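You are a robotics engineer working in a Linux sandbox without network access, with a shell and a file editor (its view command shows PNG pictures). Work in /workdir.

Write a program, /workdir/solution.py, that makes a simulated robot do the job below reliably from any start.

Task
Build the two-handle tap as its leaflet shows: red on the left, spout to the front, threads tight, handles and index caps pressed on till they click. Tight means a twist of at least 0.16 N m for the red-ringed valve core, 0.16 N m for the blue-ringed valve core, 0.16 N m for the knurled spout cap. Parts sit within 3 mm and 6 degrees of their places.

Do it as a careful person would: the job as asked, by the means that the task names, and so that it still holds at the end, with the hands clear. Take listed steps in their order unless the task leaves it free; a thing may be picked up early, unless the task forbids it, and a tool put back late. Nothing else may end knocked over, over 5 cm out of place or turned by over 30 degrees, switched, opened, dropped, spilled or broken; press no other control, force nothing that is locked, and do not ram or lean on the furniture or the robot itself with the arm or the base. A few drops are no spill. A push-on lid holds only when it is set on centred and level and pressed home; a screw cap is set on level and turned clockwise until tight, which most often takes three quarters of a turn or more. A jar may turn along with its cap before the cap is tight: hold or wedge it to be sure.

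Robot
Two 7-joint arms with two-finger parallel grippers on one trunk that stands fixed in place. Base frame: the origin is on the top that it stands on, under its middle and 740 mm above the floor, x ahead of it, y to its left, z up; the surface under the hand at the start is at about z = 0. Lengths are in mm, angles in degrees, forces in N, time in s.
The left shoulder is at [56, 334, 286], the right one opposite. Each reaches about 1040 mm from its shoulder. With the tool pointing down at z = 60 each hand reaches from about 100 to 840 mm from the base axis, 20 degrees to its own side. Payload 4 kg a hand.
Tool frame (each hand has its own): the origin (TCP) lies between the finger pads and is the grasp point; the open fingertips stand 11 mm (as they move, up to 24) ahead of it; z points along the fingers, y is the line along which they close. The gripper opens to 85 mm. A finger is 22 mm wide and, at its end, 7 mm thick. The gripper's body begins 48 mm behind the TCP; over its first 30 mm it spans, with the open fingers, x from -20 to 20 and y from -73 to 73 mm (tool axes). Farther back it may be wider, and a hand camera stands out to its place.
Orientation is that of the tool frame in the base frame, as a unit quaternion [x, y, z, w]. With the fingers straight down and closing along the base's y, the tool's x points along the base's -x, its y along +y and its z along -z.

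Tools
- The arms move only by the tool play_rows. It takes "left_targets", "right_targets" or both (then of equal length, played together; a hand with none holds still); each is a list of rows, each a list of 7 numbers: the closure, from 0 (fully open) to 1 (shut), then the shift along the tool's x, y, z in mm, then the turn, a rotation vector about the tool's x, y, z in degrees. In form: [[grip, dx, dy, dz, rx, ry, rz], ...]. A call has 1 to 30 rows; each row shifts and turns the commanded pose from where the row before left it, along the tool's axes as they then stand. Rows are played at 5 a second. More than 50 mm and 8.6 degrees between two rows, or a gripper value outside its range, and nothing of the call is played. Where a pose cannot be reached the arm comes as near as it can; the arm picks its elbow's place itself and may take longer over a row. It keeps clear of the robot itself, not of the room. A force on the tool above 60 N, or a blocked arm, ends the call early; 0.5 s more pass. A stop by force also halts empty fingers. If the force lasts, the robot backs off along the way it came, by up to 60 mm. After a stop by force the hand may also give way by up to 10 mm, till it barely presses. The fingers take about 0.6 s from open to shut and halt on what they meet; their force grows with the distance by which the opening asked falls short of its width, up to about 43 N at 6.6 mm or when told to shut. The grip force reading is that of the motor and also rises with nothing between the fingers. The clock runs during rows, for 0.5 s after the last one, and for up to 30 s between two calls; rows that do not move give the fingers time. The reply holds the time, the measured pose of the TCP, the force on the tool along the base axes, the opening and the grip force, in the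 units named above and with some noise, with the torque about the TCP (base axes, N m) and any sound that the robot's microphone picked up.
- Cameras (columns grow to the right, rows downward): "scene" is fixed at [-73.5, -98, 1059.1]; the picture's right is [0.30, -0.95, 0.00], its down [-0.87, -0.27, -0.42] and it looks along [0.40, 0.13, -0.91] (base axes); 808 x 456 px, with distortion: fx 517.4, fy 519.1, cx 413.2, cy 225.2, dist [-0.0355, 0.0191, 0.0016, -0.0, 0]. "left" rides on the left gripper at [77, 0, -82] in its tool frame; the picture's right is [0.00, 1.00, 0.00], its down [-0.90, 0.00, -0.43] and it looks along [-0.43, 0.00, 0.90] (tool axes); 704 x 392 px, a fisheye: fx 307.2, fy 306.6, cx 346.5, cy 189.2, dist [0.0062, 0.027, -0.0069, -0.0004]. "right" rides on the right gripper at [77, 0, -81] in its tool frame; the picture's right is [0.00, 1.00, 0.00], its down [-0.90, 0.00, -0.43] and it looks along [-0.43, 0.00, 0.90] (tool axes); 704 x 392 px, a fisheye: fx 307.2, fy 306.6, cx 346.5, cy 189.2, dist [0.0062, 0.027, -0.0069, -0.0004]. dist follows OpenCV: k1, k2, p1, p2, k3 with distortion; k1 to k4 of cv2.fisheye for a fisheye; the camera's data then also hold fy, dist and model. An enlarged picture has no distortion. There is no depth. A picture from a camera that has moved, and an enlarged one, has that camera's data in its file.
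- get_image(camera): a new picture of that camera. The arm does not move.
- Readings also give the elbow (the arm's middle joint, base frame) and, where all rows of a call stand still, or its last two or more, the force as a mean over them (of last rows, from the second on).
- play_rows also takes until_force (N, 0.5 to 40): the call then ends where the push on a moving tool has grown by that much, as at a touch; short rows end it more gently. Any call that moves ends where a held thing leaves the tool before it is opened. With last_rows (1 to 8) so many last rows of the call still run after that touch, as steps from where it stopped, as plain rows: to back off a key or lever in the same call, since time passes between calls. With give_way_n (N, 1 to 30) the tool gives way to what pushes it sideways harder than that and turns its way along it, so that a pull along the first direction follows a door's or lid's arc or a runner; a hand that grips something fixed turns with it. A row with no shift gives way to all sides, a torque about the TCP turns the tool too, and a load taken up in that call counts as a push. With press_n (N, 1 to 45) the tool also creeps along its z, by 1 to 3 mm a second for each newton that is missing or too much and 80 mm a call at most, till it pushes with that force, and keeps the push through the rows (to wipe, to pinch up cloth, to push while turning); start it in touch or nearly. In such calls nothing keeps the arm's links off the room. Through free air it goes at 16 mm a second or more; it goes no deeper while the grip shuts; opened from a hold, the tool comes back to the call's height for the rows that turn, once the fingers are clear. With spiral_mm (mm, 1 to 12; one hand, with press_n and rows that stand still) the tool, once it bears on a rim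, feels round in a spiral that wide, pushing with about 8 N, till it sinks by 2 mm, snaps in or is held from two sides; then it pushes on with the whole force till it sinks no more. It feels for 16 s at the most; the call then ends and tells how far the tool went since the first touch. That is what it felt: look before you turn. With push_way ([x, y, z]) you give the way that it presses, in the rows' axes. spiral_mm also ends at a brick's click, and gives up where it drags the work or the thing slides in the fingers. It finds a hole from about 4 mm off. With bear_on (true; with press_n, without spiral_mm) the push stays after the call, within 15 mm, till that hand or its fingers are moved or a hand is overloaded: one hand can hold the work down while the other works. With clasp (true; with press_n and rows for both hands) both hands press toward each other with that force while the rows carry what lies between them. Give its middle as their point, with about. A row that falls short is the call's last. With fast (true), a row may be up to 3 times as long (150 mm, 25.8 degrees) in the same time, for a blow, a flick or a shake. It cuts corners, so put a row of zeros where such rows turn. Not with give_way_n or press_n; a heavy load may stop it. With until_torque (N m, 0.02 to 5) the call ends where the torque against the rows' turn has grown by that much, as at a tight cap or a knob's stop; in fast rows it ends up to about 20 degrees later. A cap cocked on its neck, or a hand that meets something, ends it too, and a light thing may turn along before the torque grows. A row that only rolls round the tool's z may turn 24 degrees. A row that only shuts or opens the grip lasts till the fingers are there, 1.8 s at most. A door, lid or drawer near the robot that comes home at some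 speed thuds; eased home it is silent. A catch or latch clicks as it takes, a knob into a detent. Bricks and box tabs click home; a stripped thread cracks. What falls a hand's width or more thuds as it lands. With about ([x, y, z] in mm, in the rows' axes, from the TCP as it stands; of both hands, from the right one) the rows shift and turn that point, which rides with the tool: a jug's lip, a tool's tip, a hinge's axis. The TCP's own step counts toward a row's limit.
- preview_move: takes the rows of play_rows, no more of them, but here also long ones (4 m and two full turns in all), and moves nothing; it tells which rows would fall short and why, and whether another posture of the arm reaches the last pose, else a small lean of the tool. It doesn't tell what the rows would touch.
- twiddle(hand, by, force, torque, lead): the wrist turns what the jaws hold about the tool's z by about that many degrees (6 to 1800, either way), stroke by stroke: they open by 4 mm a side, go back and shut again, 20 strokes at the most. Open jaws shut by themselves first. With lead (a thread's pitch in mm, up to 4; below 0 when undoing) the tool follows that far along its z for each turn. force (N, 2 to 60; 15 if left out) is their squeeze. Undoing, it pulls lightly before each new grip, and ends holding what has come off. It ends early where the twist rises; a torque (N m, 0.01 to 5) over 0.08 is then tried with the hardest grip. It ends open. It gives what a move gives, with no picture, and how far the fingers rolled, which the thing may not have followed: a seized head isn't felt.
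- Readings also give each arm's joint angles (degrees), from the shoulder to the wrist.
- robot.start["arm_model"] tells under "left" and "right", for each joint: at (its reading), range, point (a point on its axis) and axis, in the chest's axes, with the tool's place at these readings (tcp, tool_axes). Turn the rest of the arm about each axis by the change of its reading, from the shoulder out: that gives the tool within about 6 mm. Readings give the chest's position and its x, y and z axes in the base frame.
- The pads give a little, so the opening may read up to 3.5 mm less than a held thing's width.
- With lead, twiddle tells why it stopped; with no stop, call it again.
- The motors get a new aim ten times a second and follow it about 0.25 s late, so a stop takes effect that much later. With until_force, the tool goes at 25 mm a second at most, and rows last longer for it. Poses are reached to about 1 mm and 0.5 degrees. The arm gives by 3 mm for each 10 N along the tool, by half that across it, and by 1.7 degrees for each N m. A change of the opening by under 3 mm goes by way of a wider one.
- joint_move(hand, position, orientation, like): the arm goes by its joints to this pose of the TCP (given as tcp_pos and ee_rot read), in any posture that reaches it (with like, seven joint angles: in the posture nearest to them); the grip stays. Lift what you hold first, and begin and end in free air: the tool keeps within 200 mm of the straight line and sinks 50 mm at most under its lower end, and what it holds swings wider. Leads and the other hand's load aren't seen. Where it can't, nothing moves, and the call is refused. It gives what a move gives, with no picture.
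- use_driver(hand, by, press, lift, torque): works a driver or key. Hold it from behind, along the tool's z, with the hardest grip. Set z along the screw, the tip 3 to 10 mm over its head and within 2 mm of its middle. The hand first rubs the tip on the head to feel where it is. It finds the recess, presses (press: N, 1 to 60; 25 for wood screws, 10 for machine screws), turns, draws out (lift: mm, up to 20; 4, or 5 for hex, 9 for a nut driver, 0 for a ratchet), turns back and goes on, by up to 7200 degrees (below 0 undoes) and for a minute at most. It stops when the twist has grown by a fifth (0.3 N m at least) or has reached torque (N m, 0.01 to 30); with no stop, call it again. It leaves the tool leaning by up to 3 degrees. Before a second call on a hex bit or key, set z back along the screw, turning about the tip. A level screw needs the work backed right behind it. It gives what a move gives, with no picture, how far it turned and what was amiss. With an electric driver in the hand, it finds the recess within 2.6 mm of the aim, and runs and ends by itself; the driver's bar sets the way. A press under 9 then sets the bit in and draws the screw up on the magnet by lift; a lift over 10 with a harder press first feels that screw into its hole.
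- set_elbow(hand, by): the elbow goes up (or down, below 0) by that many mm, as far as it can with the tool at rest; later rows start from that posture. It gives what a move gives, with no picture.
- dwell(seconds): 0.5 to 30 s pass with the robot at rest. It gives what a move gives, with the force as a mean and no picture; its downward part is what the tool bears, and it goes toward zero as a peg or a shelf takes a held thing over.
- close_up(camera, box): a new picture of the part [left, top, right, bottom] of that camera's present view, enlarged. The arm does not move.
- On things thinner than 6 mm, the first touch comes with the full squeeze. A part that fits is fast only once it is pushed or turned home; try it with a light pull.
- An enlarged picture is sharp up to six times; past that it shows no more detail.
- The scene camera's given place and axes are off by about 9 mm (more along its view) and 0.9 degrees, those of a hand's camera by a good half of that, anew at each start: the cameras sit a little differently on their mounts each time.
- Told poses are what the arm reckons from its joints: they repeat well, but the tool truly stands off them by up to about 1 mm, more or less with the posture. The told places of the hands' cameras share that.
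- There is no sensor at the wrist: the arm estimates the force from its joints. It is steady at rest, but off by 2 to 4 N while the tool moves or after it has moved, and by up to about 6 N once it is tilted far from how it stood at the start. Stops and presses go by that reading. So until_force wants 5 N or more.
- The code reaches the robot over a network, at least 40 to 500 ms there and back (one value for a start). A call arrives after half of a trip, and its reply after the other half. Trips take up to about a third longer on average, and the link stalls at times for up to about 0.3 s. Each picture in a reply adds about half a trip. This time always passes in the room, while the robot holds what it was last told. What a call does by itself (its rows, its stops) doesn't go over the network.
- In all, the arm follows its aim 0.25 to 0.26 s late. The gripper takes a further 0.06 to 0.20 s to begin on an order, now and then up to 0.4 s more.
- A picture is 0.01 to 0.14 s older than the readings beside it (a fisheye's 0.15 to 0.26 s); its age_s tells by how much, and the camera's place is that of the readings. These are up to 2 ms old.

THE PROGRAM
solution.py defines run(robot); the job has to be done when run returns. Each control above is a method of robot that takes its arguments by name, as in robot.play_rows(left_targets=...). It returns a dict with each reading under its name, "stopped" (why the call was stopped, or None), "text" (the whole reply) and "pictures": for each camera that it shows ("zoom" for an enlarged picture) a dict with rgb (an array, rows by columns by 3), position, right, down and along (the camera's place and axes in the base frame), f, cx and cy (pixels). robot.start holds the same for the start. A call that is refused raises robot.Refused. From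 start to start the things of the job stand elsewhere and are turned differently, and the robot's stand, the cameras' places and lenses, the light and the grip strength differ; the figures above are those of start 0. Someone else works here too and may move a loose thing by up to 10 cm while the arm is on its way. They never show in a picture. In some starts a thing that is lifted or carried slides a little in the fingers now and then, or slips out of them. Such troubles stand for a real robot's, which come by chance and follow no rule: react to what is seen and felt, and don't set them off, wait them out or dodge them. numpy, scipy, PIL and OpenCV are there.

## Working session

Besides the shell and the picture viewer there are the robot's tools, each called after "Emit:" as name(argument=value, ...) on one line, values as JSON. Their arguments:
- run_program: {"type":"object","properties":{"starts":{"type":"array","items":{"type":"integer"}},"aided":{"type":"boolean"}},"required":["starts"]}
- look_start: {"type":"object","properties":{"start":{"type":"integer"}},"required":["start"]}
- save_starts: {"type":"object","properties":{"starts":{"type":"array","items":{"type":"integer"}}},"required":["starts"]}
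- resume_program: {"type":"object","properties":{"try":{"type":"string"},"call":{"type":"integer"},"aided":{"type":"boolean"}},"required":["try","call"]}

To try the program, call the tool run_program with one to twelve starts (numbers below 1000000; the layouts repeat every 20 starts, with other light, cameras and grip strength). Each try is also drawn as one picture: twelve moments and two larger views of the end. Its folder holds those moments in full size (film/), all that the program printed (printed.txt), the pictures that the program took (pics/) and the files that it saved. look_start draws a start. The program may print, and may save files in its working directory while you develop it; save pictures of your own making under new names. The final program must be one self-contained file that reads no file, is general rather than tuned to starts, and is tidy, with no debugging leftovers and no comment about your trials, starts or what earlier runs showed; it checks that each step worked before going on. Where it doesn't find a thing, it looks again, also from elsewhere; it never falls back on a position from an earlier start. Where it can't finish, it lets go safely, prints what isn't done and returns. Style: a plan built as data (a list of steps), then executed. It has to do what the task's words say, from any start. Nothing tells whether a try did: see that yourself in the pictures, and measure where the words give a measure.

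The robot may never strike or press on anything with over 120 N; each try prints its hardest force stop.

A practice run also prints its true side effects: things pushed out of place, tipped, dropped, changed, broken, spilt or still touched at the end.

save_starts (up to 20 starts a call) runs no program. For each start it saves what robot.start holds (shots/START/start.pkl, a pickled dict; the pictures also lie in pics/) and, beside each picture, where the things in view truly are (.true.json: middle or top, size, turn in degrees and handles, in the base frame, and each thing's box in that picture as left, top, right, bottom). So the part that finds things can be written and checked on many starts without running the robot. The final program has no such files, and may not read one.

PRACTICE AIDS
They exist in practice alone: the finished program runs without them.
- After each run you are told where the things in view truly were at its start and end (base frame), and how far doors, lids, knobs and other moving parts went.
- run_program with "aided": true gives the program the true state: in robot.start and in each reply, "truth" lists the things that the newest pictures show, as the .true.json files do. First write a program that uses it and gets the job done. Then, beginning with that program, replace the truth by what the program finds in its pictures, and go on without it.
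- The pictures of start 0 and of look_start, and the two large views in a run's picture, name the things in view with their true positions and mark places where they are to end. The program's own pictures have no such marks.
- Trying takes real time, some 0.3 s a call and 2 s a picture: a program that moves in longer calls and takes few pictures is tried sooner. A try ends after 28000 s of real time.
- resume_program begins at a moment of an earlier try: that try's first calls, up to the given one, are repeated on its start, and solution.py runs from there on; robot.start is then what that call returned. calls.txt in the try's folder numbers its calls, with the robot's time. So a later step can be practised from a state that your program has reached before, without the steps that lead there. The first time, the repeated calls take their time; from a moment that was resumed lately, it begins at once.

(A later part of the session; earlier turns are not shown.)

```bash
cd /workdir; for s in 21 22 23 25 26 27; do echo "--- $s"; grep -nE "TROUBLE|SLID|MOVED|REFUSED|heard" runs/014_start$s/log.txt | cut -c1-220; done
```

```text
--- 21
81:   SLID valve seat [-0.5  1.2 43.6] tilt 0 exp [-0.1 -0.  22.5]
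106:   SLID valve seat [ 0.6 -0.2 44.5] tilt 0 exp [ 0.2 -0.  23.1]
206:!!!!! TROUBLE there is no room to grip the chrome shroud
208:!!!!! TROUBLE there is no room to grip the chrome shroud
210:!!!!! TROUBLE there is no room to grip the chrome shroud
212:!!!!! TROUBLE there is no room to grip the chrome shroud
--- 22
81:   SLID valve seat [-0.2 -0.3 44.3] tilt 0 exp [ 0.4  0.  23.1]
106:   SLID valve seat [-0.   0.2 44.9] tilt 0 exp [-0.1  0.  23.4]
157:   SLID blue-ringed valve core [-0.2 -0.1 11. ] tilt 0 exp [ 0.  -0.  12.5]
233:   SLID chrome shroud [ -72.  -124.8  114.4] tilt 0 exp [-0.1  0.1 16.1]
235:   SLID chrome shroud [ 0.5 -0.2 15.6] tilt 0 exp [-0.1  0.1 16.1]
236:   SLID chrome shroud [ -72.  -124.8  114.4] tilt 0 exp [-0.1  0.1 16.1]
240:   SLID chrome shroud [ 0.7 -0.2 16.3] tilt 0 exp [-0.1  0.1 16.1]
241:   SLID chrome shroud [ -71.6 -124.8   81.1] tilt 0 exp [-0.1  0.1 16.1]
243:   SLID chrome shroud [ 0.2  0.2 16. ] tilt 0 exp [-0.1  0.1 16.1]
244:   SLID chrome shroud [ -71.4 -124.7   15.8] tilt 0 exp [-0.1  0.1 16.1]
247:   SLID chrome shroud [ 1.  -0.3 16. ] tilt 0 exp [-0.1  0.1 16.1]
248:   SLID chrome shroud [ -71.4 -124.7   15.8] tilt 0 exp [-0.1  0.1 16.1]
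250:   MOVED chrome shroud [356.0, -172.0, 66.0] -> [355.0, -28.0, 66.0] yaw -155.0 137.0 tilt 0
252:   MOVED chrome shroud [355.0, -28.0, 66.0] -> [356.0, -172.0, 66.0] yaw 137.0 -155.0 tilt 0
253:   MOVED chrome shroud [356.0, -172.0, 66.0] -> [355.0, -28.0, 66.0] yaw -155.0 137.0 tilt 0
255:   MOVED chrome shroud [355.0, -28.0, 66.0] -> [356.0, -172.0, 66.0] yaw 137.0 -155.0 tilt 0
256:   MOVED chrome shroud [356.0, -172.0, 66.0] -> [355.0, -28.0, 66.0] yaw -155.0 137.0 tilt 0
260:   MOVED chrome shroud [355.0, -28.0, 66.0] -> [356.0, -172.0, 66.0] yaw 137.0 -155.0 tilt 0
261:   MOVED chrome shroud [356.0, -172.0, 66.0] -> [355.0, -28.0, 66.0] yaw -155.0 137.0 tilt 0
263:   MOVED chrome shroud [355.0, -28.0, 66.0] -> [356.0, -172.0, 66.0] yaw 137.0 -155.0 tilt 0
264:   MOVED chrome shroud [356.0, -172.0, 66.0] -> [355.0, -28.0, 66.0] yaw -155.0 137.0 tilt 0
266:   MOVED chrome shroud [355.0, -28.0, 66.0] -> [356.0, -172.0, 66.0] yaw 137.0 -155.0 tilt 0
267:   MOVED chrome shroud [356.0, -172.0, 66.0] -> [355.0, -28.0, 66.0] yaw -155.0 137.0 tilt 0
271:   MOVED chrome shroud [355.0, -28.0, 66.0] -> [356.0, -172.0, 66.0] yaw 137.0 -155.0 tilt 0
272:   MOVED chrome shroud [356.0, -172.0, 66.0] -> [355.0, -28.0, 66.0] yaw -155.0 137.0 tilt 0
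274:   MOVED chrome shroud [355.0, -28.0, 66.0] -> [356.0, -172.0, 66.0] yaw 137.0 -155.0 tilt 0
275:   MOVED chrome shroud [356.0, -172.0, 66.0] -> [355.0, -28.0, 66.0] yaw -155.0 137.0 tilt 0
277:   MOVED chrome shroud [355.0, -28.0, 66.0] -> [356.0, -172.0, 66.0] yaw 137.0 -155.0 tilt 0
278:   MOVED chrome shroud [356.0, -172.0, 66.0] -> [355.0, -28.0, 66.0] yaw -155.0 137.0 tilt 0
280:   MOVED chrome shroud [355.0, -28.0, 66.0] -> [356.0, -172.0, 66.0] yaw 137.0 -155.0 tilt 0
281:   MOVED chrome shroud [356.0, -172.0, 66.0] -> [355.0, -28.0, 66.0] yaw -155.0 137.0 tilt 0
283:   MOVED chrome shroud [355.0, -28.0, 66.0] -> [356.0, -172.0, 66.0] yaw 137.0 -155.0 tilt 0
284:   MOVED chrome shroud [356.0, -172.0, 66.0] -> [355.0, -28.0, 66.0] yaw -155.0 137.0 tilt 0
286:   MOVED chrome shroud [355.0, -28.0, 66.0] -> [356.0, -172.0, 66.0] yaw 137.0 -155.0 tilt 0
287:   MOVED chrome shroud [356.0, -172.0, 66.0] -> [355.0, -28.0, 66.0] yaw -155.0 137.0 tilt 0
290:   MOVED chrome shroud [355.0, -28.0, 66.0] -> [356.0, -172.0, 66.0] yaw 137.0 -155.0 tilt 0
291:   MOVED chrome shroud [356.0, -172.0, 66.0] -> [355.0, -28.0, 66.0] yaw -155.0 137.0 tilt 0
293:   MOVED chrome shroud [355.0, -28.0, 66.0] -> [356.0, -172.0, 66.0] yaw 137.0 -155.0 tilt 0
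294:   MOVED chrome shroud [356.0, -172.0, 66.0] -> [355.0, -28.0, 66.0] yaw -155.0 137.0 tilt 0
298:   MOVED chrome shroud [355.0, -28.0, 66.0] -> [356.0, -172.0, 66.0] yaw 137.0 -155.0 tilt 0
299:   MOVED chrome shroud [356.0, -172.0, 66.0] -> [355.0, -28.0, 66.0] yaw -155.0 137.0 tilt 0
301:   MOVED chrome shroud [355.0, -28.0, 66.0] -> [356.0, -172.0, 66.0] yaw 137.0 -155.0 tilt 0
302:   MOVED chrome shroud [356.0, -172.0, 66.0] -> [355.0, -28.0, 66.0] yaw -155.0 137.0 tilt 0
305:   MOVED chrome shroud [355.0, -28.0, 66.0] -> [356.0, -172.0, 66.0] yaw 137.0 -155.0 tilt 0
306:   MOVED chrome shroud [356.0, -172.0, 66.0] -> [355.0, -28.0, 66.0] yaw -155.0 137.0 tilt 0
307:   SLID slide ring [-0.3  0.  21.6] tilt 0 exp [ 0.7  0.  19. ]
309:   MOVED chrome shroud [355.0, -28.0, 66.0] -> [356.0, -172.0, 66.0] yaw 137.0 -155.0 tilt 0
310:   MOVED chrome shroud [356.0, -172.0, 66.0] -> [355.0, -28.0, 66.0] yaw -155.0 137.0 tilt 0
312:   MOVED chrome shroud [355.0, -28.0, 66.0] -> [356.0, -172.0, 66.0] yaw 137.0 -155.0 tilt 0
313:   MOVED chrome shroud [356.0, -172.0, 66.0] -> [355.0, -28.0, 66.0] yaw -155.0 137.0 tilt 0
315:   MOVED chrome shroud [355.0, -28.0, 66.0] -> [356.0, -172.0, 66.0] yaw 137.0 -155.0 tilt 0
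316:   MOVED chrome shroud [356.0, -172.0, 66.0] -> [355.0, -28.0, 66.0] yaw -155.0 137.0 tilt 0
320:   MOVED chrome shroud [355.0, -28.0, 66.0] -> [356.0, -172.0, 66.0] yaw 137.0 -155.0 tilt 0
321:   MOVED chrome shroud [356.0, -172.0, 66.0] -> [355.0, -28.0, 66.0] yaw -155.0 137.0 tilt 0
323:   MOVED chrome shroud [355.0, -28.0, 66.0] -> [356.0, -172.0, 66.0] yaw 137.0 -155.0 tilt 0
324:   MOVED chrome shroud [356.0, -172.0, 66.0] -> [355.0, -28.0, 66.0] yaw -155.0 137.0 tilt 0
326:   MOVED chrome shroud [355.0, -28.0, 66.0] -> [356.0, -172.0, 66.0] yaw 137.0 -155.0 tilt 0
327:   MOVED chrome shroud [356.0, -172.0, 66.0] -> [355.0, -28.0, 66.0] yaw -155.0 137.0 tilt 0
331:   MOVED chrome shroud [355.0, -28.0, 66.0] -> [356.0, -172.0, 66.0] yaw 137.0 -155.0 tilt 0
332:   MOVED chrome shroud [356.0, -172.0, 66.0] -> [355.0, -28.0, 66.0] yaw -155.0 137.0 tilt 0
334:   MOVED chrome shroud [355.0, -28.0, 66.0] -> [356.0, -172.0, 66.0] yaw 137.0 -155.0 tilt 0
335:   MOVED chrome shroud [356.0, -172.0, 66.0] -> [355.0, -28.0, 66.0] yaw -155.0 137.0 tilt 0
337:   MOVED chrome shroud [355.0, -28.0, 66.0] -> [356.0, -172.0, 66.0] yaw 137.0 -155.0 tilt 0
338:   MOVED chrome shroud [356.0, -172.0, 66.0] -> [355.0, -28.0, 66.0] yaw -155.0 137.0 tilt 0
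340:   MOVED chrome shroud [355.0, -28.0, 66.0] -> [356.0, -172.0, 66.0] yaw 137.0 -155.0 tilt 0
341:   MOVED chrome shroud [356.0, -172.0, 66.0] -> [355.0, -28.0, 66.0] yaw -155.0 137.0 tilt 0
343:   MOVED chrome shroud [355.0, -28.0, 66.0] -> [356.0, -172.0, 66.0] yaw 137.0 -155.0 tilt 0
344:   MOVED chrome shroud [356.0, -172.0, 66.0] -> [355.0, -28.0, 66.0] yaw -155.0 137.0 tilt 0
346:   MOVED chrome shroud [355.0, -28.0, 66.0] -> [356.0, -172.0, 66.0] yaw 137.0 -155.0 tilt 0
347:   MOVED chrome shroud [356.0, -172.0, 66.0] -> [355.0, -28.0, 66.0] yaw -155.0 137.0 tilt 0
350:   MOVED chrome shroud [355.0, -28.0, 66.0] -> [356.0, -172.0, 66.0] yaw 137.0 -155.0 tilt 0
351:   MOVED chrome shroud [356.0, -172.0, 66.0] -> [355.0, -28.0, 66.0] yaw -155.0 137.0 tilt 0
353:   MOVED chrome shroud [355.0, -28.0, 66.0] -> [356.0, -172.0, 66.0] yaw 137.0 -155.0 tilt 0
354:   MOVED chrome shroud [356.0, -172.0, 66.0] -> [355.0, -28.0, 66.0] yaw -155.0 137.0 tilt 0
358:   MOVED chrome shroud [355.0, -28.0, 66.0] -> [356.0, -172.0, 66.0] yaw 137.0 -155.0 tilt 0
359:   MOVED chrome shroud [356.0, -172.0, 66.0] -> [355.0, -28.0, 66.0] yaw -155.0 137.0 tilt 0
361:   MOVED chrome shroud [355.0, -28.0, 66.0] -> [356.0, -172.0, 66.0] yaw 137.0 -155.0 tilt 0
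362:   MOVED chrome shroud [356.0, -172.0, 66.0] -> [355.0, -28.0, 66.0] yaw -155.0 137.0 tilt 0
365:   MOVED chrome shroud [355.0, -28.0, 66.0] -> [356.0, -172.0, 66.0] yaw 137.0 -155.0 tilt 0
366:   MOVED chrome shroud [356.0, -172.0, 66.0] -> [355.0, -28.0, 66.0] yaw -155.0 137.0 tilt 0
367:   SLID swivel spout [-0.5 60.3 20.9] tilt 1 exp [ 0.3  0.  34.7]
369:   MOVED chrome shroud [355.0, -28.0, 66.0] -> [356.0, -172.0, 66.0] yaw 137.0 -155.0 tilt 0
370:   MOVED chrome shroud [356.0, -172.0, 66.0] -> [355.0, -28.0, 66.0] yaw -155.0 137.0 tilt 0
372:   MOVED chrome shroud [355.0, -28.0, 66.0] -> [356.0, -172.0, 66.0] yaw 137.0 -155.0 tilt 0
373:   MOVED chrome shroud [356.0, -172.0, 66.0] -> [355.0, -28.0, 66.0] yaw -155.0 137.0 tilt 0
375:   MOVED chrome shroud [355.0, -28.0, 66.0] -> [356.0, -172.0, 66.0] yaw 137.0 -155.0 tilt 0
376:   MOVED chrome shroud [356.0, -172.0, 66.0] -> [355.0, -28.0, 66.0] yaw -155.0 137.0 tilt 0
380:   MOVED chrome shroud [355.0, -28.0, 66.0] -> [356.0, -172.0, 66.0] yaw 137.0 -155.0 tilt 0
381:   MOVED chrome shroud [356.0, -172.0, 66.0] -> [355.0, -28.0, 66.0] yaw -155.0 137.0 tilt 0
383:   MOVED chrome shroud [355.0, -28.0, 66.0] -> [356.0, -172.0, 66.0] yaw 137.0 -155.0 tilt 0
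384:   MOVED chrome shroud [356.0, -172.0, 66.0] -> [355.0, -28.0, 66.0] yaw -155.0 137.0 tilt 0
386:   MOVED chrome shroud [355.0, -28.0, 66.0] -> [356.0, -172.0, 66.0] yaw 137.0 -155.0 tilt 0
387:   MOVED chrome shroud [356.0, -172.0, 66.0] -> [355.0, -28.0, 66.0] yaw -155.0 137.0 tilt 0
391:   MOVED chrome shroud [355.0, -28.0, 66.0] -> [356.0, -172.0, 66.0] yaw 137.0 -155.0 tilt 0
392:   MOVED chrome shroud [356.0, -172.0, 66.0] -> [355.0, -28.0, 66.0] yaw -155.0 137.0 tilt 0
394:   MOVED chrome shroud [355.0, -28.0, 66.0] -> [356.0, -172.0, 66.0] yaw 137.0 -155.0 tilt 0
395:   MOVED chrome shroud [356.0, -172.0, 66.0] -> [355.0, -28.0, 66.0] yaw -155.0 137.0 tilt 0
397:   MOVED chrome shroud [355.0, -28.0, 66.0] -> [356.0, -172.0, 66.0] yaw 137.0 -155.0 tilt 0
398:   MOVED chrome shroud [356.0, -172.0, 66.0] -> [355.0, -28.0, 66.0] yaw -155.0 137.0 tilt 0
400:   MOVED chrome shroud [355.0, -28.0, 66.0] -> [356.0, -172.0, 66.0] yaw 137.0 -155.0 tilt 0
401:   MOVED chrome shroud [356.0, -172.0, 66.0] -> [355.0, -28.0, 66.0] yaw -155.0 137.0 tilt 0
403:   MOVED chrome shroud [355.0, -28.0, 66.0] -> [356.0, -172.0, 66.0] yaw 137.0 -155.0 tilt 0
404:   MOVED chrome shroud [356.0, -172.0, 66.0] -> [355.0, -28.0, 66.0] yaw -155.0 137.0 tilt 0
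406:   MOVED chrome shroud [355.0, -28.0, 66.0] -> [356.0, -172.0, 66.0] yaw 137.0 -155.0 tilt 0
407:   MOVED chrome shroud [356.0, -172.0, 66.0] -> [355.0, -28.0, 66.0] yaw -155.0 137.0 tilt 0
410:   MOVED chrome shroud [355.0, -28.0, 66.0] -> [356.0, -172.0, 66.0] yaw 137.0 -155.0 tilt 0
411:   MOVED chrome shroud [356.0, -172.0, 66.0] -> [355.0, -28.0, 66.0] yaw -155.0 137.0 tilt 0
413:   MOVED chrome shroud [355.0, -28.0, 66.0] -> [356.0, -172.0, 66.0] yaw 137.0 -155.0 tilt 0
414:   MOVED chrome shroud [356.0, -172.0, 66.0] -> [355.0, -28.0, 66.0] yaw -155.0 137.0 tilt 0
418:   MOVED chrome shroud [355.0, -28.0, 66.0] -> [356.0, -172.0, 66.0] yaw 137.0 -155.0 tilt 0
419:   MOVED chrome shroud [356.0, -172.0, 66.0] -> [355.0, -28.0, 66.0] yaw -155.0 137.0 tilt 0
421:   MOVED chrome shroud [355.0, -28.0, 66.0] -> [356.0, -172.0, 66.0] yaw 137.0 -155.0 tilt 0
422:   MOVED chrome shroud [356.0, -172.0, 66.0] -> [355.0, -28.0, 66.0] yaw -155.0 137.0 tilt 0
425:   MOVED chrome shroud [355.0, -28.0, 66.0] -> [356.0, -172.0, 66.0] yaw 137.0 -155.0 tilt 0
426:   MOVED chrome shroud [356.0, -172.0, 66.0] -> [355.0, -28.0, 66.0] yaw -155.0 137.0 tilt 0
428:   MOVED chrome shroud [355.0, -28.0, 66.0] -> [356.0, -172.0, 66.0] yaw 137.0 -155.0 tilt 0
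429:   MOVED chrome shroud [356.0, -172.0, 66.0] -> [355.0, -28.0, 66.0] yaw -155.0 137.0 tilt 0
430:   SLID knurled spout cap [ 0.7  0.8 14.9] tilt 0 exp [-0.1 -0.  16.1]
432:   MOVED chrome shroud [355.0, -28.0, 66.0] -> [356.0, -172.0, 66.0] yaw 137.0 -155.0 tilt 0
433:   MOVED chrome shroud [356.0, -172.0, 66.0] -> [355.0, -28.0, 66.0] yaw -155.0 137.0 tilt 0
435:   MOVED chrome shroud [355.0, -28.0, 66.0] -> [356.0, -172.0, 66.0] yaw 137.0 -155.0 tilt 0
436:   MOVED chrome shroud [356.0, -172.0, 66.0] -> [355.0, -28.0, 66.0] yaw -155.0 137.0 tilt 0
438:   MOVED chrome shroud [355.0, -28.0, 66.0] -> [356.0, -172.0, 66.0] yaw 137.0 -155.0 tilt 0
439:   MOVED chrome shroud [356.0, -172.0, 66.0] -> [355.0, -28.0, 66.0] yaw -155.0 137.0 tilt 0
441:   MOVED chrome shroud [355.0, -28.0, 66.0] -> [356.0, -172.0, 66.0] yaw 137.0 -155.0 tilt 0
442:   MOVED chrome shroud [356.0, -172.0, 66.0] -> [355.0, -28.0, 66.0] yaw -155.0 137.0 tilt 0
446:   MOVED chrome shroud [355.0, -28.0, 66.0] -> [356.0, -172.0, 66.0] yaw 137.0 -155.0 tilt 0
447:   MOVED chrome shroud [356.0, -172.0, 66.0] -> [355.0, -28.0, 66.0] yaw -155.0 137.0 tilt 0
449:   MOVED chrome shroud [355.0, -28.0, 66.0] -> [356.0, -172.0, 66.0] yaw 137.0 -155.0 tilt 0
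450:   MOVED chrome shroud [356.0, -172.0, 66.0] -> [355.0, -28.0, 66.0] yaw -155.0 137.0 tilt 0
454:   MOVED chrome shroud [355.0, -28.0, 66.0] -> [356.0, -172.0, 66.0] yaw 137.0 -155.0 tilt 0
455:   MOVED chrome shroud [356.0, -172.0, 66.0] -> [355.0, -28.0, 66.0] yaw -155.0 137.0 tilt 0
457:   MOVED chrome shroud [355.0, -28.0, 66.0] -> [356.0, -172.0, 66.0] yaw 137.0 -155.0 tilt 0
458:   MOVED chrome shroud [356.0, -172.0, 66.0] -> [355.0, -28.0, 66.0] yaw -155.0 137.0 tilt 0
460:   MOVED chrome shroud [355.0, -28.0, 66.0] -> [356.0, -172.0, 66.0] yaw 137.0 -155.0 tilt 0
461:   MOVED chrome shroud [356.0, -172.0, 66.0] -> [355.0, -28.0, 66.0] yaw -155.0 137.0 tilt 0
463:   MOVED chrome shroud [355.0, -28.0, 66.0] -> [356.0, -172.0, 66.0] yaw 137.0 -155.0 tilt 0
464:   MOVED chrome shroud [356.0, -172.0, 66.0] -> [355.0, -28.0, 66.0] yaw -155.0 137.0 tilt 0
466:   MOVED chrome shroud [355.0, -28.0, 66.0] -> [356.0, -172.0, 66.0] yaw 137.0 -155.0 tilt 0
467:   MOVED chrome shroud [356.0, -172.0, 66.0] -> [355.0, -28.0, 66.0] yaw -155.0 137.0 tilt 0
469:   MOVED chrome shroud [355.0, -28.0, 66.0] -> [356.0, -172.0, 66.0] yaw 137.0 -155.0 tilt 0
470:   MOVED chrome shroud [356.0, -172.0, 66.0] -> [355.0, -28.0, 66.0] yaw -155.0 137.0 tilt 0
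473:   MOVED chrome shroud [355.0, -28.0, 66.0] -> [356.0, -172.0, 66.0] yaw 137.0 -155.0 tilt 0
474:   MOVED chrome shroud [356.0, -172.0, 66.0] -> [355.0, -28.0, 66.0] yaw -155.0 137.0 tilt 0
476:   MOVED chrome shroud [355.0, -28.0, 66.0] -> [356.0, -172.0, 66.0] yaw 137.0 -155.0 tilt 0
477:   MOVED chrome shroud [356.0, -172.0, 66.0] -> [355.0, -28.0, 66.0] yaw -155.0 137.0 tilt 0
481:   MOVED chrome shroud [355.0, -28.0, 66.0] -> [356.0, -172.0, 66.0] yaw 137.0 -155.0 tilt 0
482:   MOVED chrome shroud [356.0, -172.0, 66.0] -> [355.0, -28.0, 66.0] yaw -155.0 137.0 tilt 0
483:  #235 rows l 8x[1.0,0,0,2.6] until_force=8 > t731 p[355.2,-28.6,119.5] F[0.2,0.2,2.9] T0.07 o31.2 heard: snap
484:   MOVED chrome shroud [355.0, -28.0, 66.0] -> [356.0, -172.0, 66.0] yaw 137.0 -155.0 tilt 0
485:   MOVED chrome shroud [356.0, -172.0, 66.0] -> [355.0, -28.0, 66.0] yaw -155.0 137.0 tilt 0
488:   MOVED chrome shroud [355.0, -28.0, 66.0] -> [356.0, -172.0, 66.0] yaw 137.0 -155.0 tilt 0
489:   MOVED chrome shroud [356.0, -172.0, 66.0] -> [355.0, -28.0, 66.0] yaw -155.0 137.0 tilt 0
492:   MOVED chrome shroud [355.0, -28.0, 66.0] -> [356.0, -172.0, 66.0] yaw 137.0 -155.0 tilt 0
< truncated lines 164-543 >
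...e seat [355.0, -28.0, 51.0] -> [355.0, -172.0, 51.0] yaw -91.0 -154.0 tilt 0
186:   MOVED valve seat [355.0, -172.0, 51.0] -> [355.0, -28.0, 51.0] yaw -154.0 -91.0 tilt 0
187:   MOVED valve seat [355.0, -28.0, 51.0] -> [355.0, -172.0, 51.0] yaw -91.0 -154.0 tilt 0
189:   MOVED valve seat [355.0, -172.0, 51.0] -> [355.0, -28.0, 51.0] yaw -154.0 -91.0 tilt 0
190:   MOVED valve seat [355.0, -28.0, 51.0] -> [355.0, -172.0, 51.0] yaw -91.0 -154.0 tilt 0
192:   MOVED valve seat [355.0, -172.0, 51.0] -> [355.0, -28.0, 51.0] yaw -154.0 -91.0 tilt 0
193:   MOVED valve seat [355.0, -28.0, 51.0] -> [355.0, -172.0, 51.0] yaw -91.0 -154.0 tilt 0
195:   MOVED valve seat [355.0, -172.0, 51.0] -> [355.0, -28.0, 51.0] yaw -154.0 -91.0 tilt 0
196:   MOVED valve seat [355.0, -28.0, 51.0] -> [355.0, -172.0, 51.0] yaw -91.0 -154.0 tilt 0
198:   MOVED valve seat [355.0, -172.0, 51.0] -> [355.0, -28.0, 51.0] yaw -154.0 -91.0 tilt 0
199:   MOVED valve seat [355.0, -28.0, 51.0] -> [355.0, -172.0, 51.0] yaw -91.0 -154.0 tilt 0
201:   MOVED valve seat [355.0, -172.0, 51.0] -> [355.0, -28.0, 51.0] yaw -154.0 -91.0 tilt 0
202:   MOVED valve seat [355.0, -28.0, 51.0] -> [355.0, -172.0, 51.0] yaw -91.0 -154.0 tilt 0
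204:   MOVED valve seat [355.0, -172.0, 51.0] -> [355.0, -28.0, 51.0] yaw -154.0 -91.0 tilt 0
205:   MOVED valve seat [355.0, -28.0, 51.0] -> [355.0, -172.0, 51.0] yaw -91.0 -154.0 tilt 0
207:   MOVED valve seat [355.0, -172.0, 51.0] -> [355.0, -28.0, 51.0] yaw -154.0 -91.0 tilt 0
208:   MOVED valve seat [355.0, -28.0, 51.0] -> [355.0, -172.0, 51.0] yaw -91.0 -154.0 tilt 0
221:   MOVED valve seat [355.0, -172.0, 51.0] -> [355.0, -28.0, 51.0] yaw -154.0 -91.0 tilt 0
222:   MOVED valve seat [355.0, -28.0, 51.0] -> [355.0, -172.0, 51.0] yaw -91.0 -154.0 tilt 0
224:   MOVED valve seat [355.0, -172.0, 51.0] -> [355.0, -28.0, 51.0] yaw -154.0 -91.0 tilt 0
225:   MOVED valve seat [355.0, -28.0, 51.0] -> [355.0, -172.0, 51.0] yaw -91.0 -154.0 tilt 0
227:   MOVED valve seat [355.0, -172.0, 51.0] -> [355.0, -28.0, 51.0] yaw -154.0 -91.0 tilt 0
228:   MOVED valve seat [355.0, -28.0, 51.0] -> [355.0, -172.0, 51.0] yaw -91.0 -154.0 tilt 0
232:   MOVED valve seat [355.0, -172.0, 51.0] -> [355.0, -28.0, 51.0] yaw -154.0 -91.0 tilt 0
233:   MOVED valve seat [355.0, -28.0, 51.0] -> [355.0, -172.0, 51.0] yaw -91.0 -154.0 tilt 0
235:   MOVED valve seat [355.0, -172.0, 51.0] -> [355.0, -28.0, 51.0] yaw -154.0 -91.0 tilt 0
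236:   MOVED valve seat [355.0, -28.0, 51.0] -> [355.0, -172.0, 51.0] yaw -91.0 -154.0 tilt 0
238:   MOVED valve seat [355.0, -172.0, 51.0] -> [355.0, -28.0, 51.0] yaw -154.0 -91.0 tilt 0
239:   MOVED valve seat [355.0, -28.0, 51.0] -> [355.0, -172.0, 51.0] yaw -91.0 -154.0 tilt 0
241:   MOVED valve seat [355.0, -172.0, 51.0] -> [355.0, -28.0, 51.0] yaw -154.0 -91.0 tilt 0
242:   MOVED valve seat [355.0, -28.0, 51.0] -> [355.0, -172.0, 51.0] yaw -91.0 -154.0 tilt 0
244:   MOVED valve seat [355.0, -172.0, 51.0] -> [355.0, -28.0, 51.0] yaw -154.0 -91.0 tilt 0
245:   MOVED valve seat [355.0, -28.0, 51.0] -> [355.0, -172.0, 51.0] yaw -91.0 -154.0 tilt 0
247:   MOVED valve seat [355.0, -172.0, 51.0] -> [355.0, -28.0, 51.0] yaw -154.0 -91.0 tilt 0
248:   MOVED valve seat [355.0, -28.0, 51.0] -> [355.0, -172.0, 51.0] yaw -91.0 -154.0 tilt 0
251:   MOVED valve seat [355.0, -172.0, 51.0] -> [355.0, -28.0, 51.0] yaw -154.0 -91.0 tilt 0
252:   MOVED valve seat [355.0, -28.0, 51.0] -> [355.0, -172.0, 51.0] yaw -91.0 -154.0 tilt 0
254:   MOVED valve seat [355.0, -172.0, 51.0] -> [355.0, -28.0, 51.0] yaw -154.0 -91.0 tilt 0
255:   MOVED valve seat [355.0, -28.0, 51.0] -> [355.0, -172.0, 51.0] yaw -91.0 -154.0 tilt 0
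259:   MOVED valve seat [355.0, -172.0, 51.0] -> [355.0, -28.0, 51.0] yaw -154.0 -91.0 tilt 0
260:   MOVED valve seat [355.0, -28.0, 51.0] -> [355.0, -172.0, 51.0] yaw -91.0 -154.0 tilt 0
262:   MOVED valve seat [355.0, -172.0, 51.0] -> [355.0, -28.0, 51.0] yaw -154.0 -91.0 tilt 0
263:   MOVED valve seat [355.0, -28.0, 51.0] -> [355.0, -172.0, 51.0] yaw -91.0 -154.0 tilt 0
266:   MOVED valve seat [355.0, -172.0, 51.0] -> [355.0, -28.0, 51.0] yaw -154.0 -91.0 tilt 0
267:   MOVED valve seat [355.0, -28.0, 51.0] -> [355.0, -172.0, 51.0] yaw -91.0 -154.0 tilt 0
269:   MOVED valve seat [355.0, -172.0, 51.0] -> [355.0, -28.0, 51.0] yaw -154.0 -91.0 tilt 0
270:   MOVED valve seat [355.0, -28.0, 51.0] -> [355.0, -172.0, 51.0] yaw -91.0 -154.0 tilt 0
272:   MOVED valve seat [355.0, -172.0, 51.0] -> [355.0, -28.0, 51.0] yaw -154.0 -91.0 tilt 0
273:   MOVED valve seat [355.0, -28.0, 51.0] -> [355.0, -172.0, 51.0] yaw -91.0 -154.0 tilt 0
275:   MOVED valve seat [355.0, -172.0, 51.0] -> [355.0, -28.0, 51.0] yaw -154.0 -91.0 tilt 0
276:   MOVED valve seat [355.0, -28.0, 51.0] -> [355.0, -172.0, 51.0] yaw -91.0 -154.0 tilt 0
278:   MOVED valve seat [355.0, -172.0, 51.0] -> [355.0, -28.0, 51.0] yaw -154.0 -91.0 tilt 0
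279:   MOVED valve seat [355.0, -28.0, 51.0] -> [355.0, -172.0, 51.0] yaw -91.0 -154.0 tilt 0
281:   MOVED valve seat [355.0, -172.0, 51.0] -> [355.0, -28.0, 51.0] yaw -154.0 -91.0 tilt 0
282:   MOVED valve seat [355.0, -28.0, 51.0] -> [355.0, -172.0, 51.0] yaw -91.0 -154.0 tilt 0
286:   MOVED valve seat [355.0, -172.0, 51.0] -> [355.0, -28.0, 51.0] yaw -154.0 -91.0 tilt 0
287:   MOVED valve seat [355.0, -28.0, 51.0] -> [355.0, -172.0, 51.0] yaw -91.0 -154.0 tilt 0
289:   MOVED valve seat [355.0, -172.0, 51.0] -> [355.0, -28.0, 51.0] yaw -154.0 -91.0 tilt 0
290:   MOVED valve seat [355.0, -28.0, 51.0] -> [355.0, -172.0, 51.0] yaw -91.0 -154.0 tilt 0
294:   MOVED valve seat [355.0, -172.0, 51.0] -> [355.0, -28.0, 51.0] yaw -154.0 -91.0 tilt 0
295:   MOVED valve seat [355.0, -28.0, 51.0] -> [355.0, -172.0, 51.0] yaw -91.0 -154.0 tilt 0
297:   MOVED valve seat [355.0, -172.0, 51.0] -> [355.0, -28.0, 51.0] yaw -154.0 -91.0 tilt 0
298:   MOVED valve seat [355.0, -28.0, 51.0] -> [355.0, -172.0, 51.0] yaw -91.0 -154.0 tilt 0
300:   MOVED valve seat [355.0, -172.0, 51.0] -> [355.0, -28.0, 51.0] yaw -154.0 -91.0 tilt 0
301:   MOVED valve seat [355.0, -28.0, 51.0] -> [355.0, -172.0, 51.0] yaw -91.0 -154.0 tilt 0
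303:   MOVED valve seat [355.0, -172.0, 51.0] -> [355.0, -28.0, 51.0] yaw -154.0 -91.0 tilt 0
304:   MOVED valve seat [355.0, -28.0, 51.0] -> [355.0, -172.0, 51.0] yaw -91.0 -154.0 tilt 0
306:   MOVED valve seat [355.0, -172.0, 51.0] -> [355.0, -28.0, 51.0] yaw -154.0 -91.0 tilt 0
307:   MOVED valve seat [355.0, -28.0, 51.0] -> [355.0, -172.0, 51.0] yaw -91.0 -154.0 tilt 0
309:   MOVED valve seat [355.0, -172.0, 51.0] -> [355.0, -28.0, 51.0] yaw -154.0 -91.0 tilt 0
310:   MOVED valve seat [355.0, -28.0, 51.0] -> [355.0, -172.0, 51.0] yaw -91.0 -154.0 tilt 0
313:   MOVED valve seat [355.0, -172.0, 51.0] -> [355.0, -28.0, 51.0] yaw -154.0 -91.0 tilt 0
314:   MOVED valve seat [355.0, -28.0, 51.0] -> [355.0, -172.0, 51.0] yaw -91.0 -154.0 tilt 0
316:   MOVED valve seat [355.0, -172.0, 51.0] -> [355.0, -28.0, 51.0] yaw -154.0 -91.0 tilt 0
317:   MOVED valve seat [355.0, -28.0, 51.0] -> [355.0, -172.0, 51.0] yaw -91.0 -154.0 tilt 0
321:   MOVED valve seat [355.0, -172.0, 51.0] -> [355.0, -28.0, 51.0] yaw -154.0 -91.0 tilt 0
322:   MOVED valve seat [355.0, -28.0, 51.0] -> [355.0, -172.0, 51.0] yaw -91.0 -154.0 tilt 0
324:   MOVED valve seat [355.0, -172.0, 51.0] -> [355.0, -28.0, 51.0] yaw -154.0 -91.0 tilt 0
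325:   MOVED valve seat [355.0, -28.0, 51.0] -> [355.0, -172.0, 51.0] yaw -91.0 -154.0 tilt 0
328:   MOVED valve seat [355.0, -172.0, 51.0] -> [355.0, -28.0, 51.0] yaw -154.0 -91.0 tilt 0
329:   MOVED valve seat [355.0, -28.0, 51.0] -> [355.0, -172.0, 51.0] yaw -91.0 -154.0 tilt 0
331:   MOVED valve seat [355.0, -172.0, 51.0] -> [355.0, -28.0, 51.0] yaw -154.0 -91.0 tilt 0
332:   MOVED valve seat [355.0, -28.0, 51.0] -> [355.0, -172.0, 51.0] yaw -91.0 -154.0 tilt 0
334:   MOVED valve seat [355.0, -172.0, 51.0] -> [355.0, -28.0, 51.0] yaw -154.0 -91.0 tilt 0
335:   MOVED valve seat [355.0, -28.0, 51.0] -> [355.0, -172.0, 51.0] yaw -91.0 -154.0 tilt 0
337:   MOVED valve seat [355.0, -172.0, 51.0] -> [355.0, -28.0, 51.0] yaw -154.0 -91.0 tilt 0
338:   MOVED valve seat [355.0, -28.0, 51.0] -> [355.0, -172.0, 51.0] yaw -91.0 -154.0 tilt 0
340:   MOVED valve seat [355.0, -172.0, 51.0] -> [355.0, -28.0, 51.0] yaw -154.0 -91.0 tilt 0
341:   MOVED valve seat [355.0, -28.0, 51.0] -> [355.0, -172.0, 51.0] yaw -91.0 -154.0 tilt 0
343:   MOVED valve seat [355.0, -172.0, 51.0] -> [355.0, -28.0, 51.0] yaw -154.0 -91.0 tilt 0
344:   MOVED valve seat [355.0, -28.0, 51.0] -> [355.0, -172.0, 51.0] yaw -91.0 -154.0 tilt 0
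348:   MOVED valve seat [355.0, -172.0, 51.0] -> [355.0, -28.0, 51.0] yaw -154.0 -91.0 tilt 0
349:   MOVED valve seat [355.0, -28.0, 51.0] -> [355.0, -172.0, 51.0] yaw -91.0 -154.0 tilt 0
351:   MOVED valve seat [355.0, -172.0, 51.0] -> [355.0, -28.0, 51.0] yaw -154.0 -91.0 tilt 0
352:   MOVED valve seat [355.0, -28.0, 51.0] -> [355.0, -172.0, 51.0] yaw -91.0 -154.0 tilt 0
356:   MOVED valve seat [355.0, -172.0, 51.0] -> [355.0, -28.0, 51.0] yaw -154.0 -91.0 tilt 0
357:   MOVED valve seat [355.0, -28.0, 51.0] -> [355.0, -172.0, 51.0] yaw -91.0 -154.0 tilt 0
359:   MOVED valve seat [355.0, -172.0, 51.0] -> [355.0, -28.0, 51.0] yaw -154.0 -91.0 tilt 0
360:   MOVED valve seat [355.0, -28.0, 51.0] -> [355.0, -172.0, 51.0] yaw -91.0 -154.0 tilt 0
362:   MOVED valve seat [355.0, -172.0, 51.0] -> [355.0, -28.0, 51.0] yaw -154.0 -91.0 tilt 0
363:   MOVED valve seat [355.0, -28.0, 51.0] -> [355.0, -172.0, 51.0] yaw -91.0 -154.0 tilt 0
365:   MOVED valve seat [355.0, -172.0, 51.0] -> [355.0, -28.0, 51.0] yaw -154.0 -91.0 tilt 0
366:   MOVED valve seat [355.0, -28.0, 51.0] -> [355.0, -172.0, 51.0] yaw -91.0 -154.0 tilt 0
368:   MOVED valve seat [355.0, -172.0, 51.0] -> [355.0, -28.0, 51.0] yaw -154.0 -91.0 tilt 0
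369:   MOVED valve seat [355.0, -28.0, 51.0] -> [355.0, -172.0, 51.0] yaw -91.0 -154.0 tilt 0
371:   MOVED valve seat [355.0, -172.0, 51.0] -> [355.0, -28.0, 51.0] yaw -154.0 -91.0 tilt 0
372:   MOVED valve seat [355.0, -28.0, 51.0] -> [355.0, -172.0, 51.0] yaw -91.0 -154.0 tilt 0
375:   MOVED valve seat [355.0, -172.0, 51.0] -> [355.0, -28.0, 51.0] yaw -154.0 -91.0 tilt 0
376:   MOVED valve seat [355.0, -28.0, 51.0] -> [355.0, -172.0, 51.0] yaw -91.0 -154.0 tilt 0
378:   MOVED valve seat [355.0, -172.0, 51.0] -> [355.0, -28.0, 51.0] yaw -154.0 -91.0 tilt 0
379:   MOVED valve seat [355.0, -28.0, 51.0] -> [355.0, -172.0, 51.0] yaw -91.0 -154.0 tilt 0
383:   MOVED valve seat [355.0, -172.0, 51.0] -> [355.0, -28.0, 51.0] yaw -154.0 -91.0 tilt 0
384:   MOVED valve seat [355.0, -28.0, 51.0] -> [355.0, -172.0, 51.0] yaw -91.0 -154.0 tilt 0
386:   MOVED valve seat [355.0, -172.0, 51.0] -> [355.0, -28.0, 51.0] yaw -154.0 -91.0 tilt 0
387:   MOVED valve seat [355.0, -28.0, 51.0] -> [355.0, -172.0, 51.0] yaw -91.0 -154.0 tilt 0
390:   MOVED valve seat [355.0, -172.0, 51.0] -> [355.0, -28.0, 51.0] yaw -154.0 -91.0 tilt 0
391:   MOVED valve seat [355.0, -28.0, 51.0] -> [355.0, -172.0, 51.0] yaw -91.0 -154.0 tilt 0
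393:   MOVED valve seat [355.0, -172.0, 51.0] -> [355.0, -28.0, 51.0] yaw -154.0 -91.0 tilt 0
394:   MOVED valve seat [355.0, -28.0, 51.0] -> [355.0, -172.0, 51.0] yaw -91.0 -154.0 tilt 0
396:   MOVED valve seat [355.0, -172.0, 51.0] -> [355.0, -28.0, 51.0] yaw -154.0 -91.0 tilt 0
397:   MOVED valve seat [355.0, -28.0, 51.0] -> [355.0, -172.0, 51.0] yaw -91.0 -154.0 tilt 0
399:   MOVED valve seat [355.0, -172.0, 51.0] -> [355.0, -28.0, 51.0] yaw -154.0 -91.0 tilt 0
400:   MOVED valve seat [355.0, -28.0, 51.0] -> [355.0, -172.0, 51.0] yaw -91.0 -154.0 tilt 0
404:   MOVED valve seat [355.0, -172.0, 51.0] -> [355.0, -28.0, 51.0] yaw -154.0 -91.0 tilt 0
405:   MOVED valve seat [355.0, -28.0, 51.0] -> [355.0, -172.0, 51.0] yaw -91.0 -154.0 tilt 0
407:   MOVED valve seat [355.0, -172.0, 51.0] -> [355.0, -28.0, 51.0] yaw -154.0 -91.0 tilt 0
408:   MOVED valve seat [355.0, -28.0, 51.0] -> [355.0, -172.0, 51.0] yaw -91.0 -154.0 tilt 0
409:!!!!! TROUBLE the chrome shroud is not where it was
412:   MOVED valve seat [355.0, -172.0, 51.0] -> [355.0, -28.0, 51.0] yaw -154.0 -91.0 tilt 0
413:   MOVED valve seat [355.0, -28.0, 51.0] -> [355.0, -172.0, 51.0] yaw -91.0 -154.0 tilt 0
415:   MOVED valve seat [355.0, -172.0, 51.0] -> [355.0, -28.0, 51.0] yaw -154.0 -91.0 tilt 0
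416:   MOVED valve seat [355.0, -28.0, 51.0] -> [355.0, -172.0, 51.0] yaw -91.0 -154.0 tilt 0
418:   MOVED valve seat [355.0, -172.0, 51.0] -> [355.0, -28.0, 51.0] yaw -154.0 -91.0 tilt 0
419:   MOVED valve seat [355.0, -28.0, 51.0] -> [355.0, -172.0, 51.0] yaw -91.0 -154.0 tilt 0
421:   MOVED valve seat [355.0, -172.0, 51.0] -> [355.0, -28.0, 51.0] yaw -154.0 -91.0 tilt 0
422:   MOVED valve seat [355.0, -28.0, 51.0] -> [355.0, -172.0, 51.0] yaw -91.0 -154.0 tilt 0
424:   MOVED valve seat [355.0, -172.0, 51.0] -> [355.0, -28.0, 51.0] yaw -154.0 -91.0 tilt 0
425:   MOVED valve seat [355.0, -28.0, 51.0] -> [355.0, -172.0, 51.0] yaw -91.0 -154.0 tilt 0
427:   MOVED valve seat [355.0, -172.0, 51.0] -> [355.0, -28.0, 51.0] yaw -154.0 -91.0 tilt 0
428:   MOVED valve seat [355.0, -28.0, 51.0] -> [355.0, -172.0, 51.0] yaw -91.0 -154.0 tilt 0
430:   MOVED valve seat [355.0, -172.0, 51.0] -> [355.0, -28.0, 51.0] yaw -154.0 -91.0 tilt 0
431:   MOVED valve seat [355.0, -28.0, 51.0] -> [355.0, -172.0, 51.0] yaw -91.0 -154.0 tilt 0
433:   MOVED valve seat [355.0, -172.0, 51.0] -> [355.0, -28.0, 51.0] yaw -154.0 -91.0 tilt 0
434:   MOVED valve seat [355.0, -28.0, 51.0] -> [355.0, -172.0, 51.0] yaw -91.0 -154.0 tilt 0
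436:   MOVED valve seat [355.0, -172.0, 51.0] -> [355.0, -28.0, 51.0] yaw -154.0 -91.0 tilt 0
437:   MOVED valve seat [355.0, -28.0, 51.0] -> [355.0, -172.0, 51.0] yaw -91.0 -154.0 tilt 0
439:   MOVED valve seat [355.0, -172.0, 51.0] -> [355.0, -28.0, 51.0] yaw -154.0 -91.0 tilt 0
440:   MOVED valve seat [355.0, -28.0, 51.0] -> [355.0, -172.0, 51.0] yaw -91.0 -154.0 tilt 0
442:   MOVED valve seat [355.0, -172.0, 51.0] -> [355.0, -28.0, 51.0] yaw -154.0 -91.0 tilt 0
443:   MOVED valve seat [355.0, -28.0, 51.0] -> [355.0, -172.0, 51.0] yaw -91.0 -154.0 tilt 0
445:   MOVED valve seat [355.0, -172.0, 51.0] -> [355.0, -28.0, 51.0] yaw -154.0 -91.0 tilt 0
446:   MOVED valve seat [355.0, -28.0, 51.0] -> [355.0, -172.0, 51.0] yaw -91.0 -154.0 tilt 0
448:   MOVED valve seat [355.0, -172.0, 51.0] -> [355.0, -28.0, 51.0] yaw -154.0 -91.0 tilt 0
449:   MOVED valve seat [355.0, -28.0, 51.0] -> [355.0, -172.0, 51.0] yaw -91.0 -154.0 tilt 0
451:   MOVED valve seat [355.0, -172.0, 51.0] -> [355.0, -28.0, 51.0] yaw -154.0 -91.0 tilt 0
452:   MOVED valve seat [355.0, -28.0, 51.0] -> [355.0, -172.0, 51.0] yaw -91.0 -154.0 tilt 0
454:   MOVED valve seat [355.0, -172.0, 51.0] -> [355.0, -28.0, 51.0] yaw -154.0 -91.0 tilt 0
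455:   MOVED valve seat [355.0, -28.0, 51.0] -> [355.0, -172.0, 51.0] yaw -91.0 -154.0 tilt 0
464:!!!!! TROUBLE there is no room to grip the chrome shroud
466:!!!!! TROUBLE there is no room to grip the chrome shroud
468:!!!!! TROUBLE there is no room to grip the chrome shroud
```

```bash
cd /workdir; for s in 21 22 23 25 26 27; do grep -vE "MOVED (valve seat .*51.0\] ->|chrome shroud .*66.0\] ->)|SLID (valve seat|chrome shroud)" runs/014_start$s/log.txt > runs/014_start$s/log2.txt; echo "--- $s"; grep -nE "TROUBLE|SLID|MOVED|REFUSED|heard" runs/014_start$s/log2.txt | cut -c1-170 | uniq -f1 | head -12; done
```

```text
--- 21
204:!!!!! TROUBLE there is no room to grip the chrome shroud
--- 22
155:   SLID blue-ringed valve core [-0.2 -0.1 11. ] tilt 0 exp [ 0.  -0.  12.5]
263:   SLID slide ring [-0.3  0.  21.6] tilt 0 exp [ 0.7  0.  19. ]
289:   SLID swivel spout [-0.5 60.3 20.9] tilt 1 exp [ 0.3  0.  34.7]
316:   SLID knurled spout cap [ 0.7  0.8 14.9] tilt 0 exp [-0.1 -0.  16.1]
339:  #235 rows l 8x[1.0,0,0,2.6] until_force=8 > t731 p[355.2,-28.6,119.5] F[0.2,0.2,2.9] T0.07 o31.2 heard: snap
360:!!!!! TROUBLE the fingers missed the blue-ringed cross handle
--- 23
150:!!!!! TROUBLE the right hand has no clear way
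--- 25
144:!!!!! TROUBLE the left hand has no clear way
--- 26
133:   MOVED red-ringed valve core [214.0, 88.0, 23.0] -> [157.0, 69.0, 23.0] yaw 106.0 106.0 tilt 0
136:!!!!! TROUBLE the fingers missed the red-ringed valve core
142:!!!!! TROUBLE the red-ringed valve core is not where it was
181:   MOVED red-ringed valve core [157.0, 69.0, 23.0] -> [129.0, 101.0, 14.0] yaw 106.0 12.0 tilt 118
182:!!!!! TROUBLE the right hand did not arrive: stopped in row 6 (right hand): the held thing left the tool; the commanded pose is now the measured one
--- 27
117:   MOVED red-ringed valve core [265.0, -139.0, 23.0] -> [252.0, -86.0, 23.0] yaw -92.0 -94.0 tilt 0
120:!!!!! TROUBLE the fingers missed the red-ringed valve core
126:!!!!! TROUBLE the red-ringed valve core is not where it was
233:!!!!! TROUBLE the chrome shroud is not where it was
258:!!!!! TROUBLE there is no room to grip the chrome shroud
```

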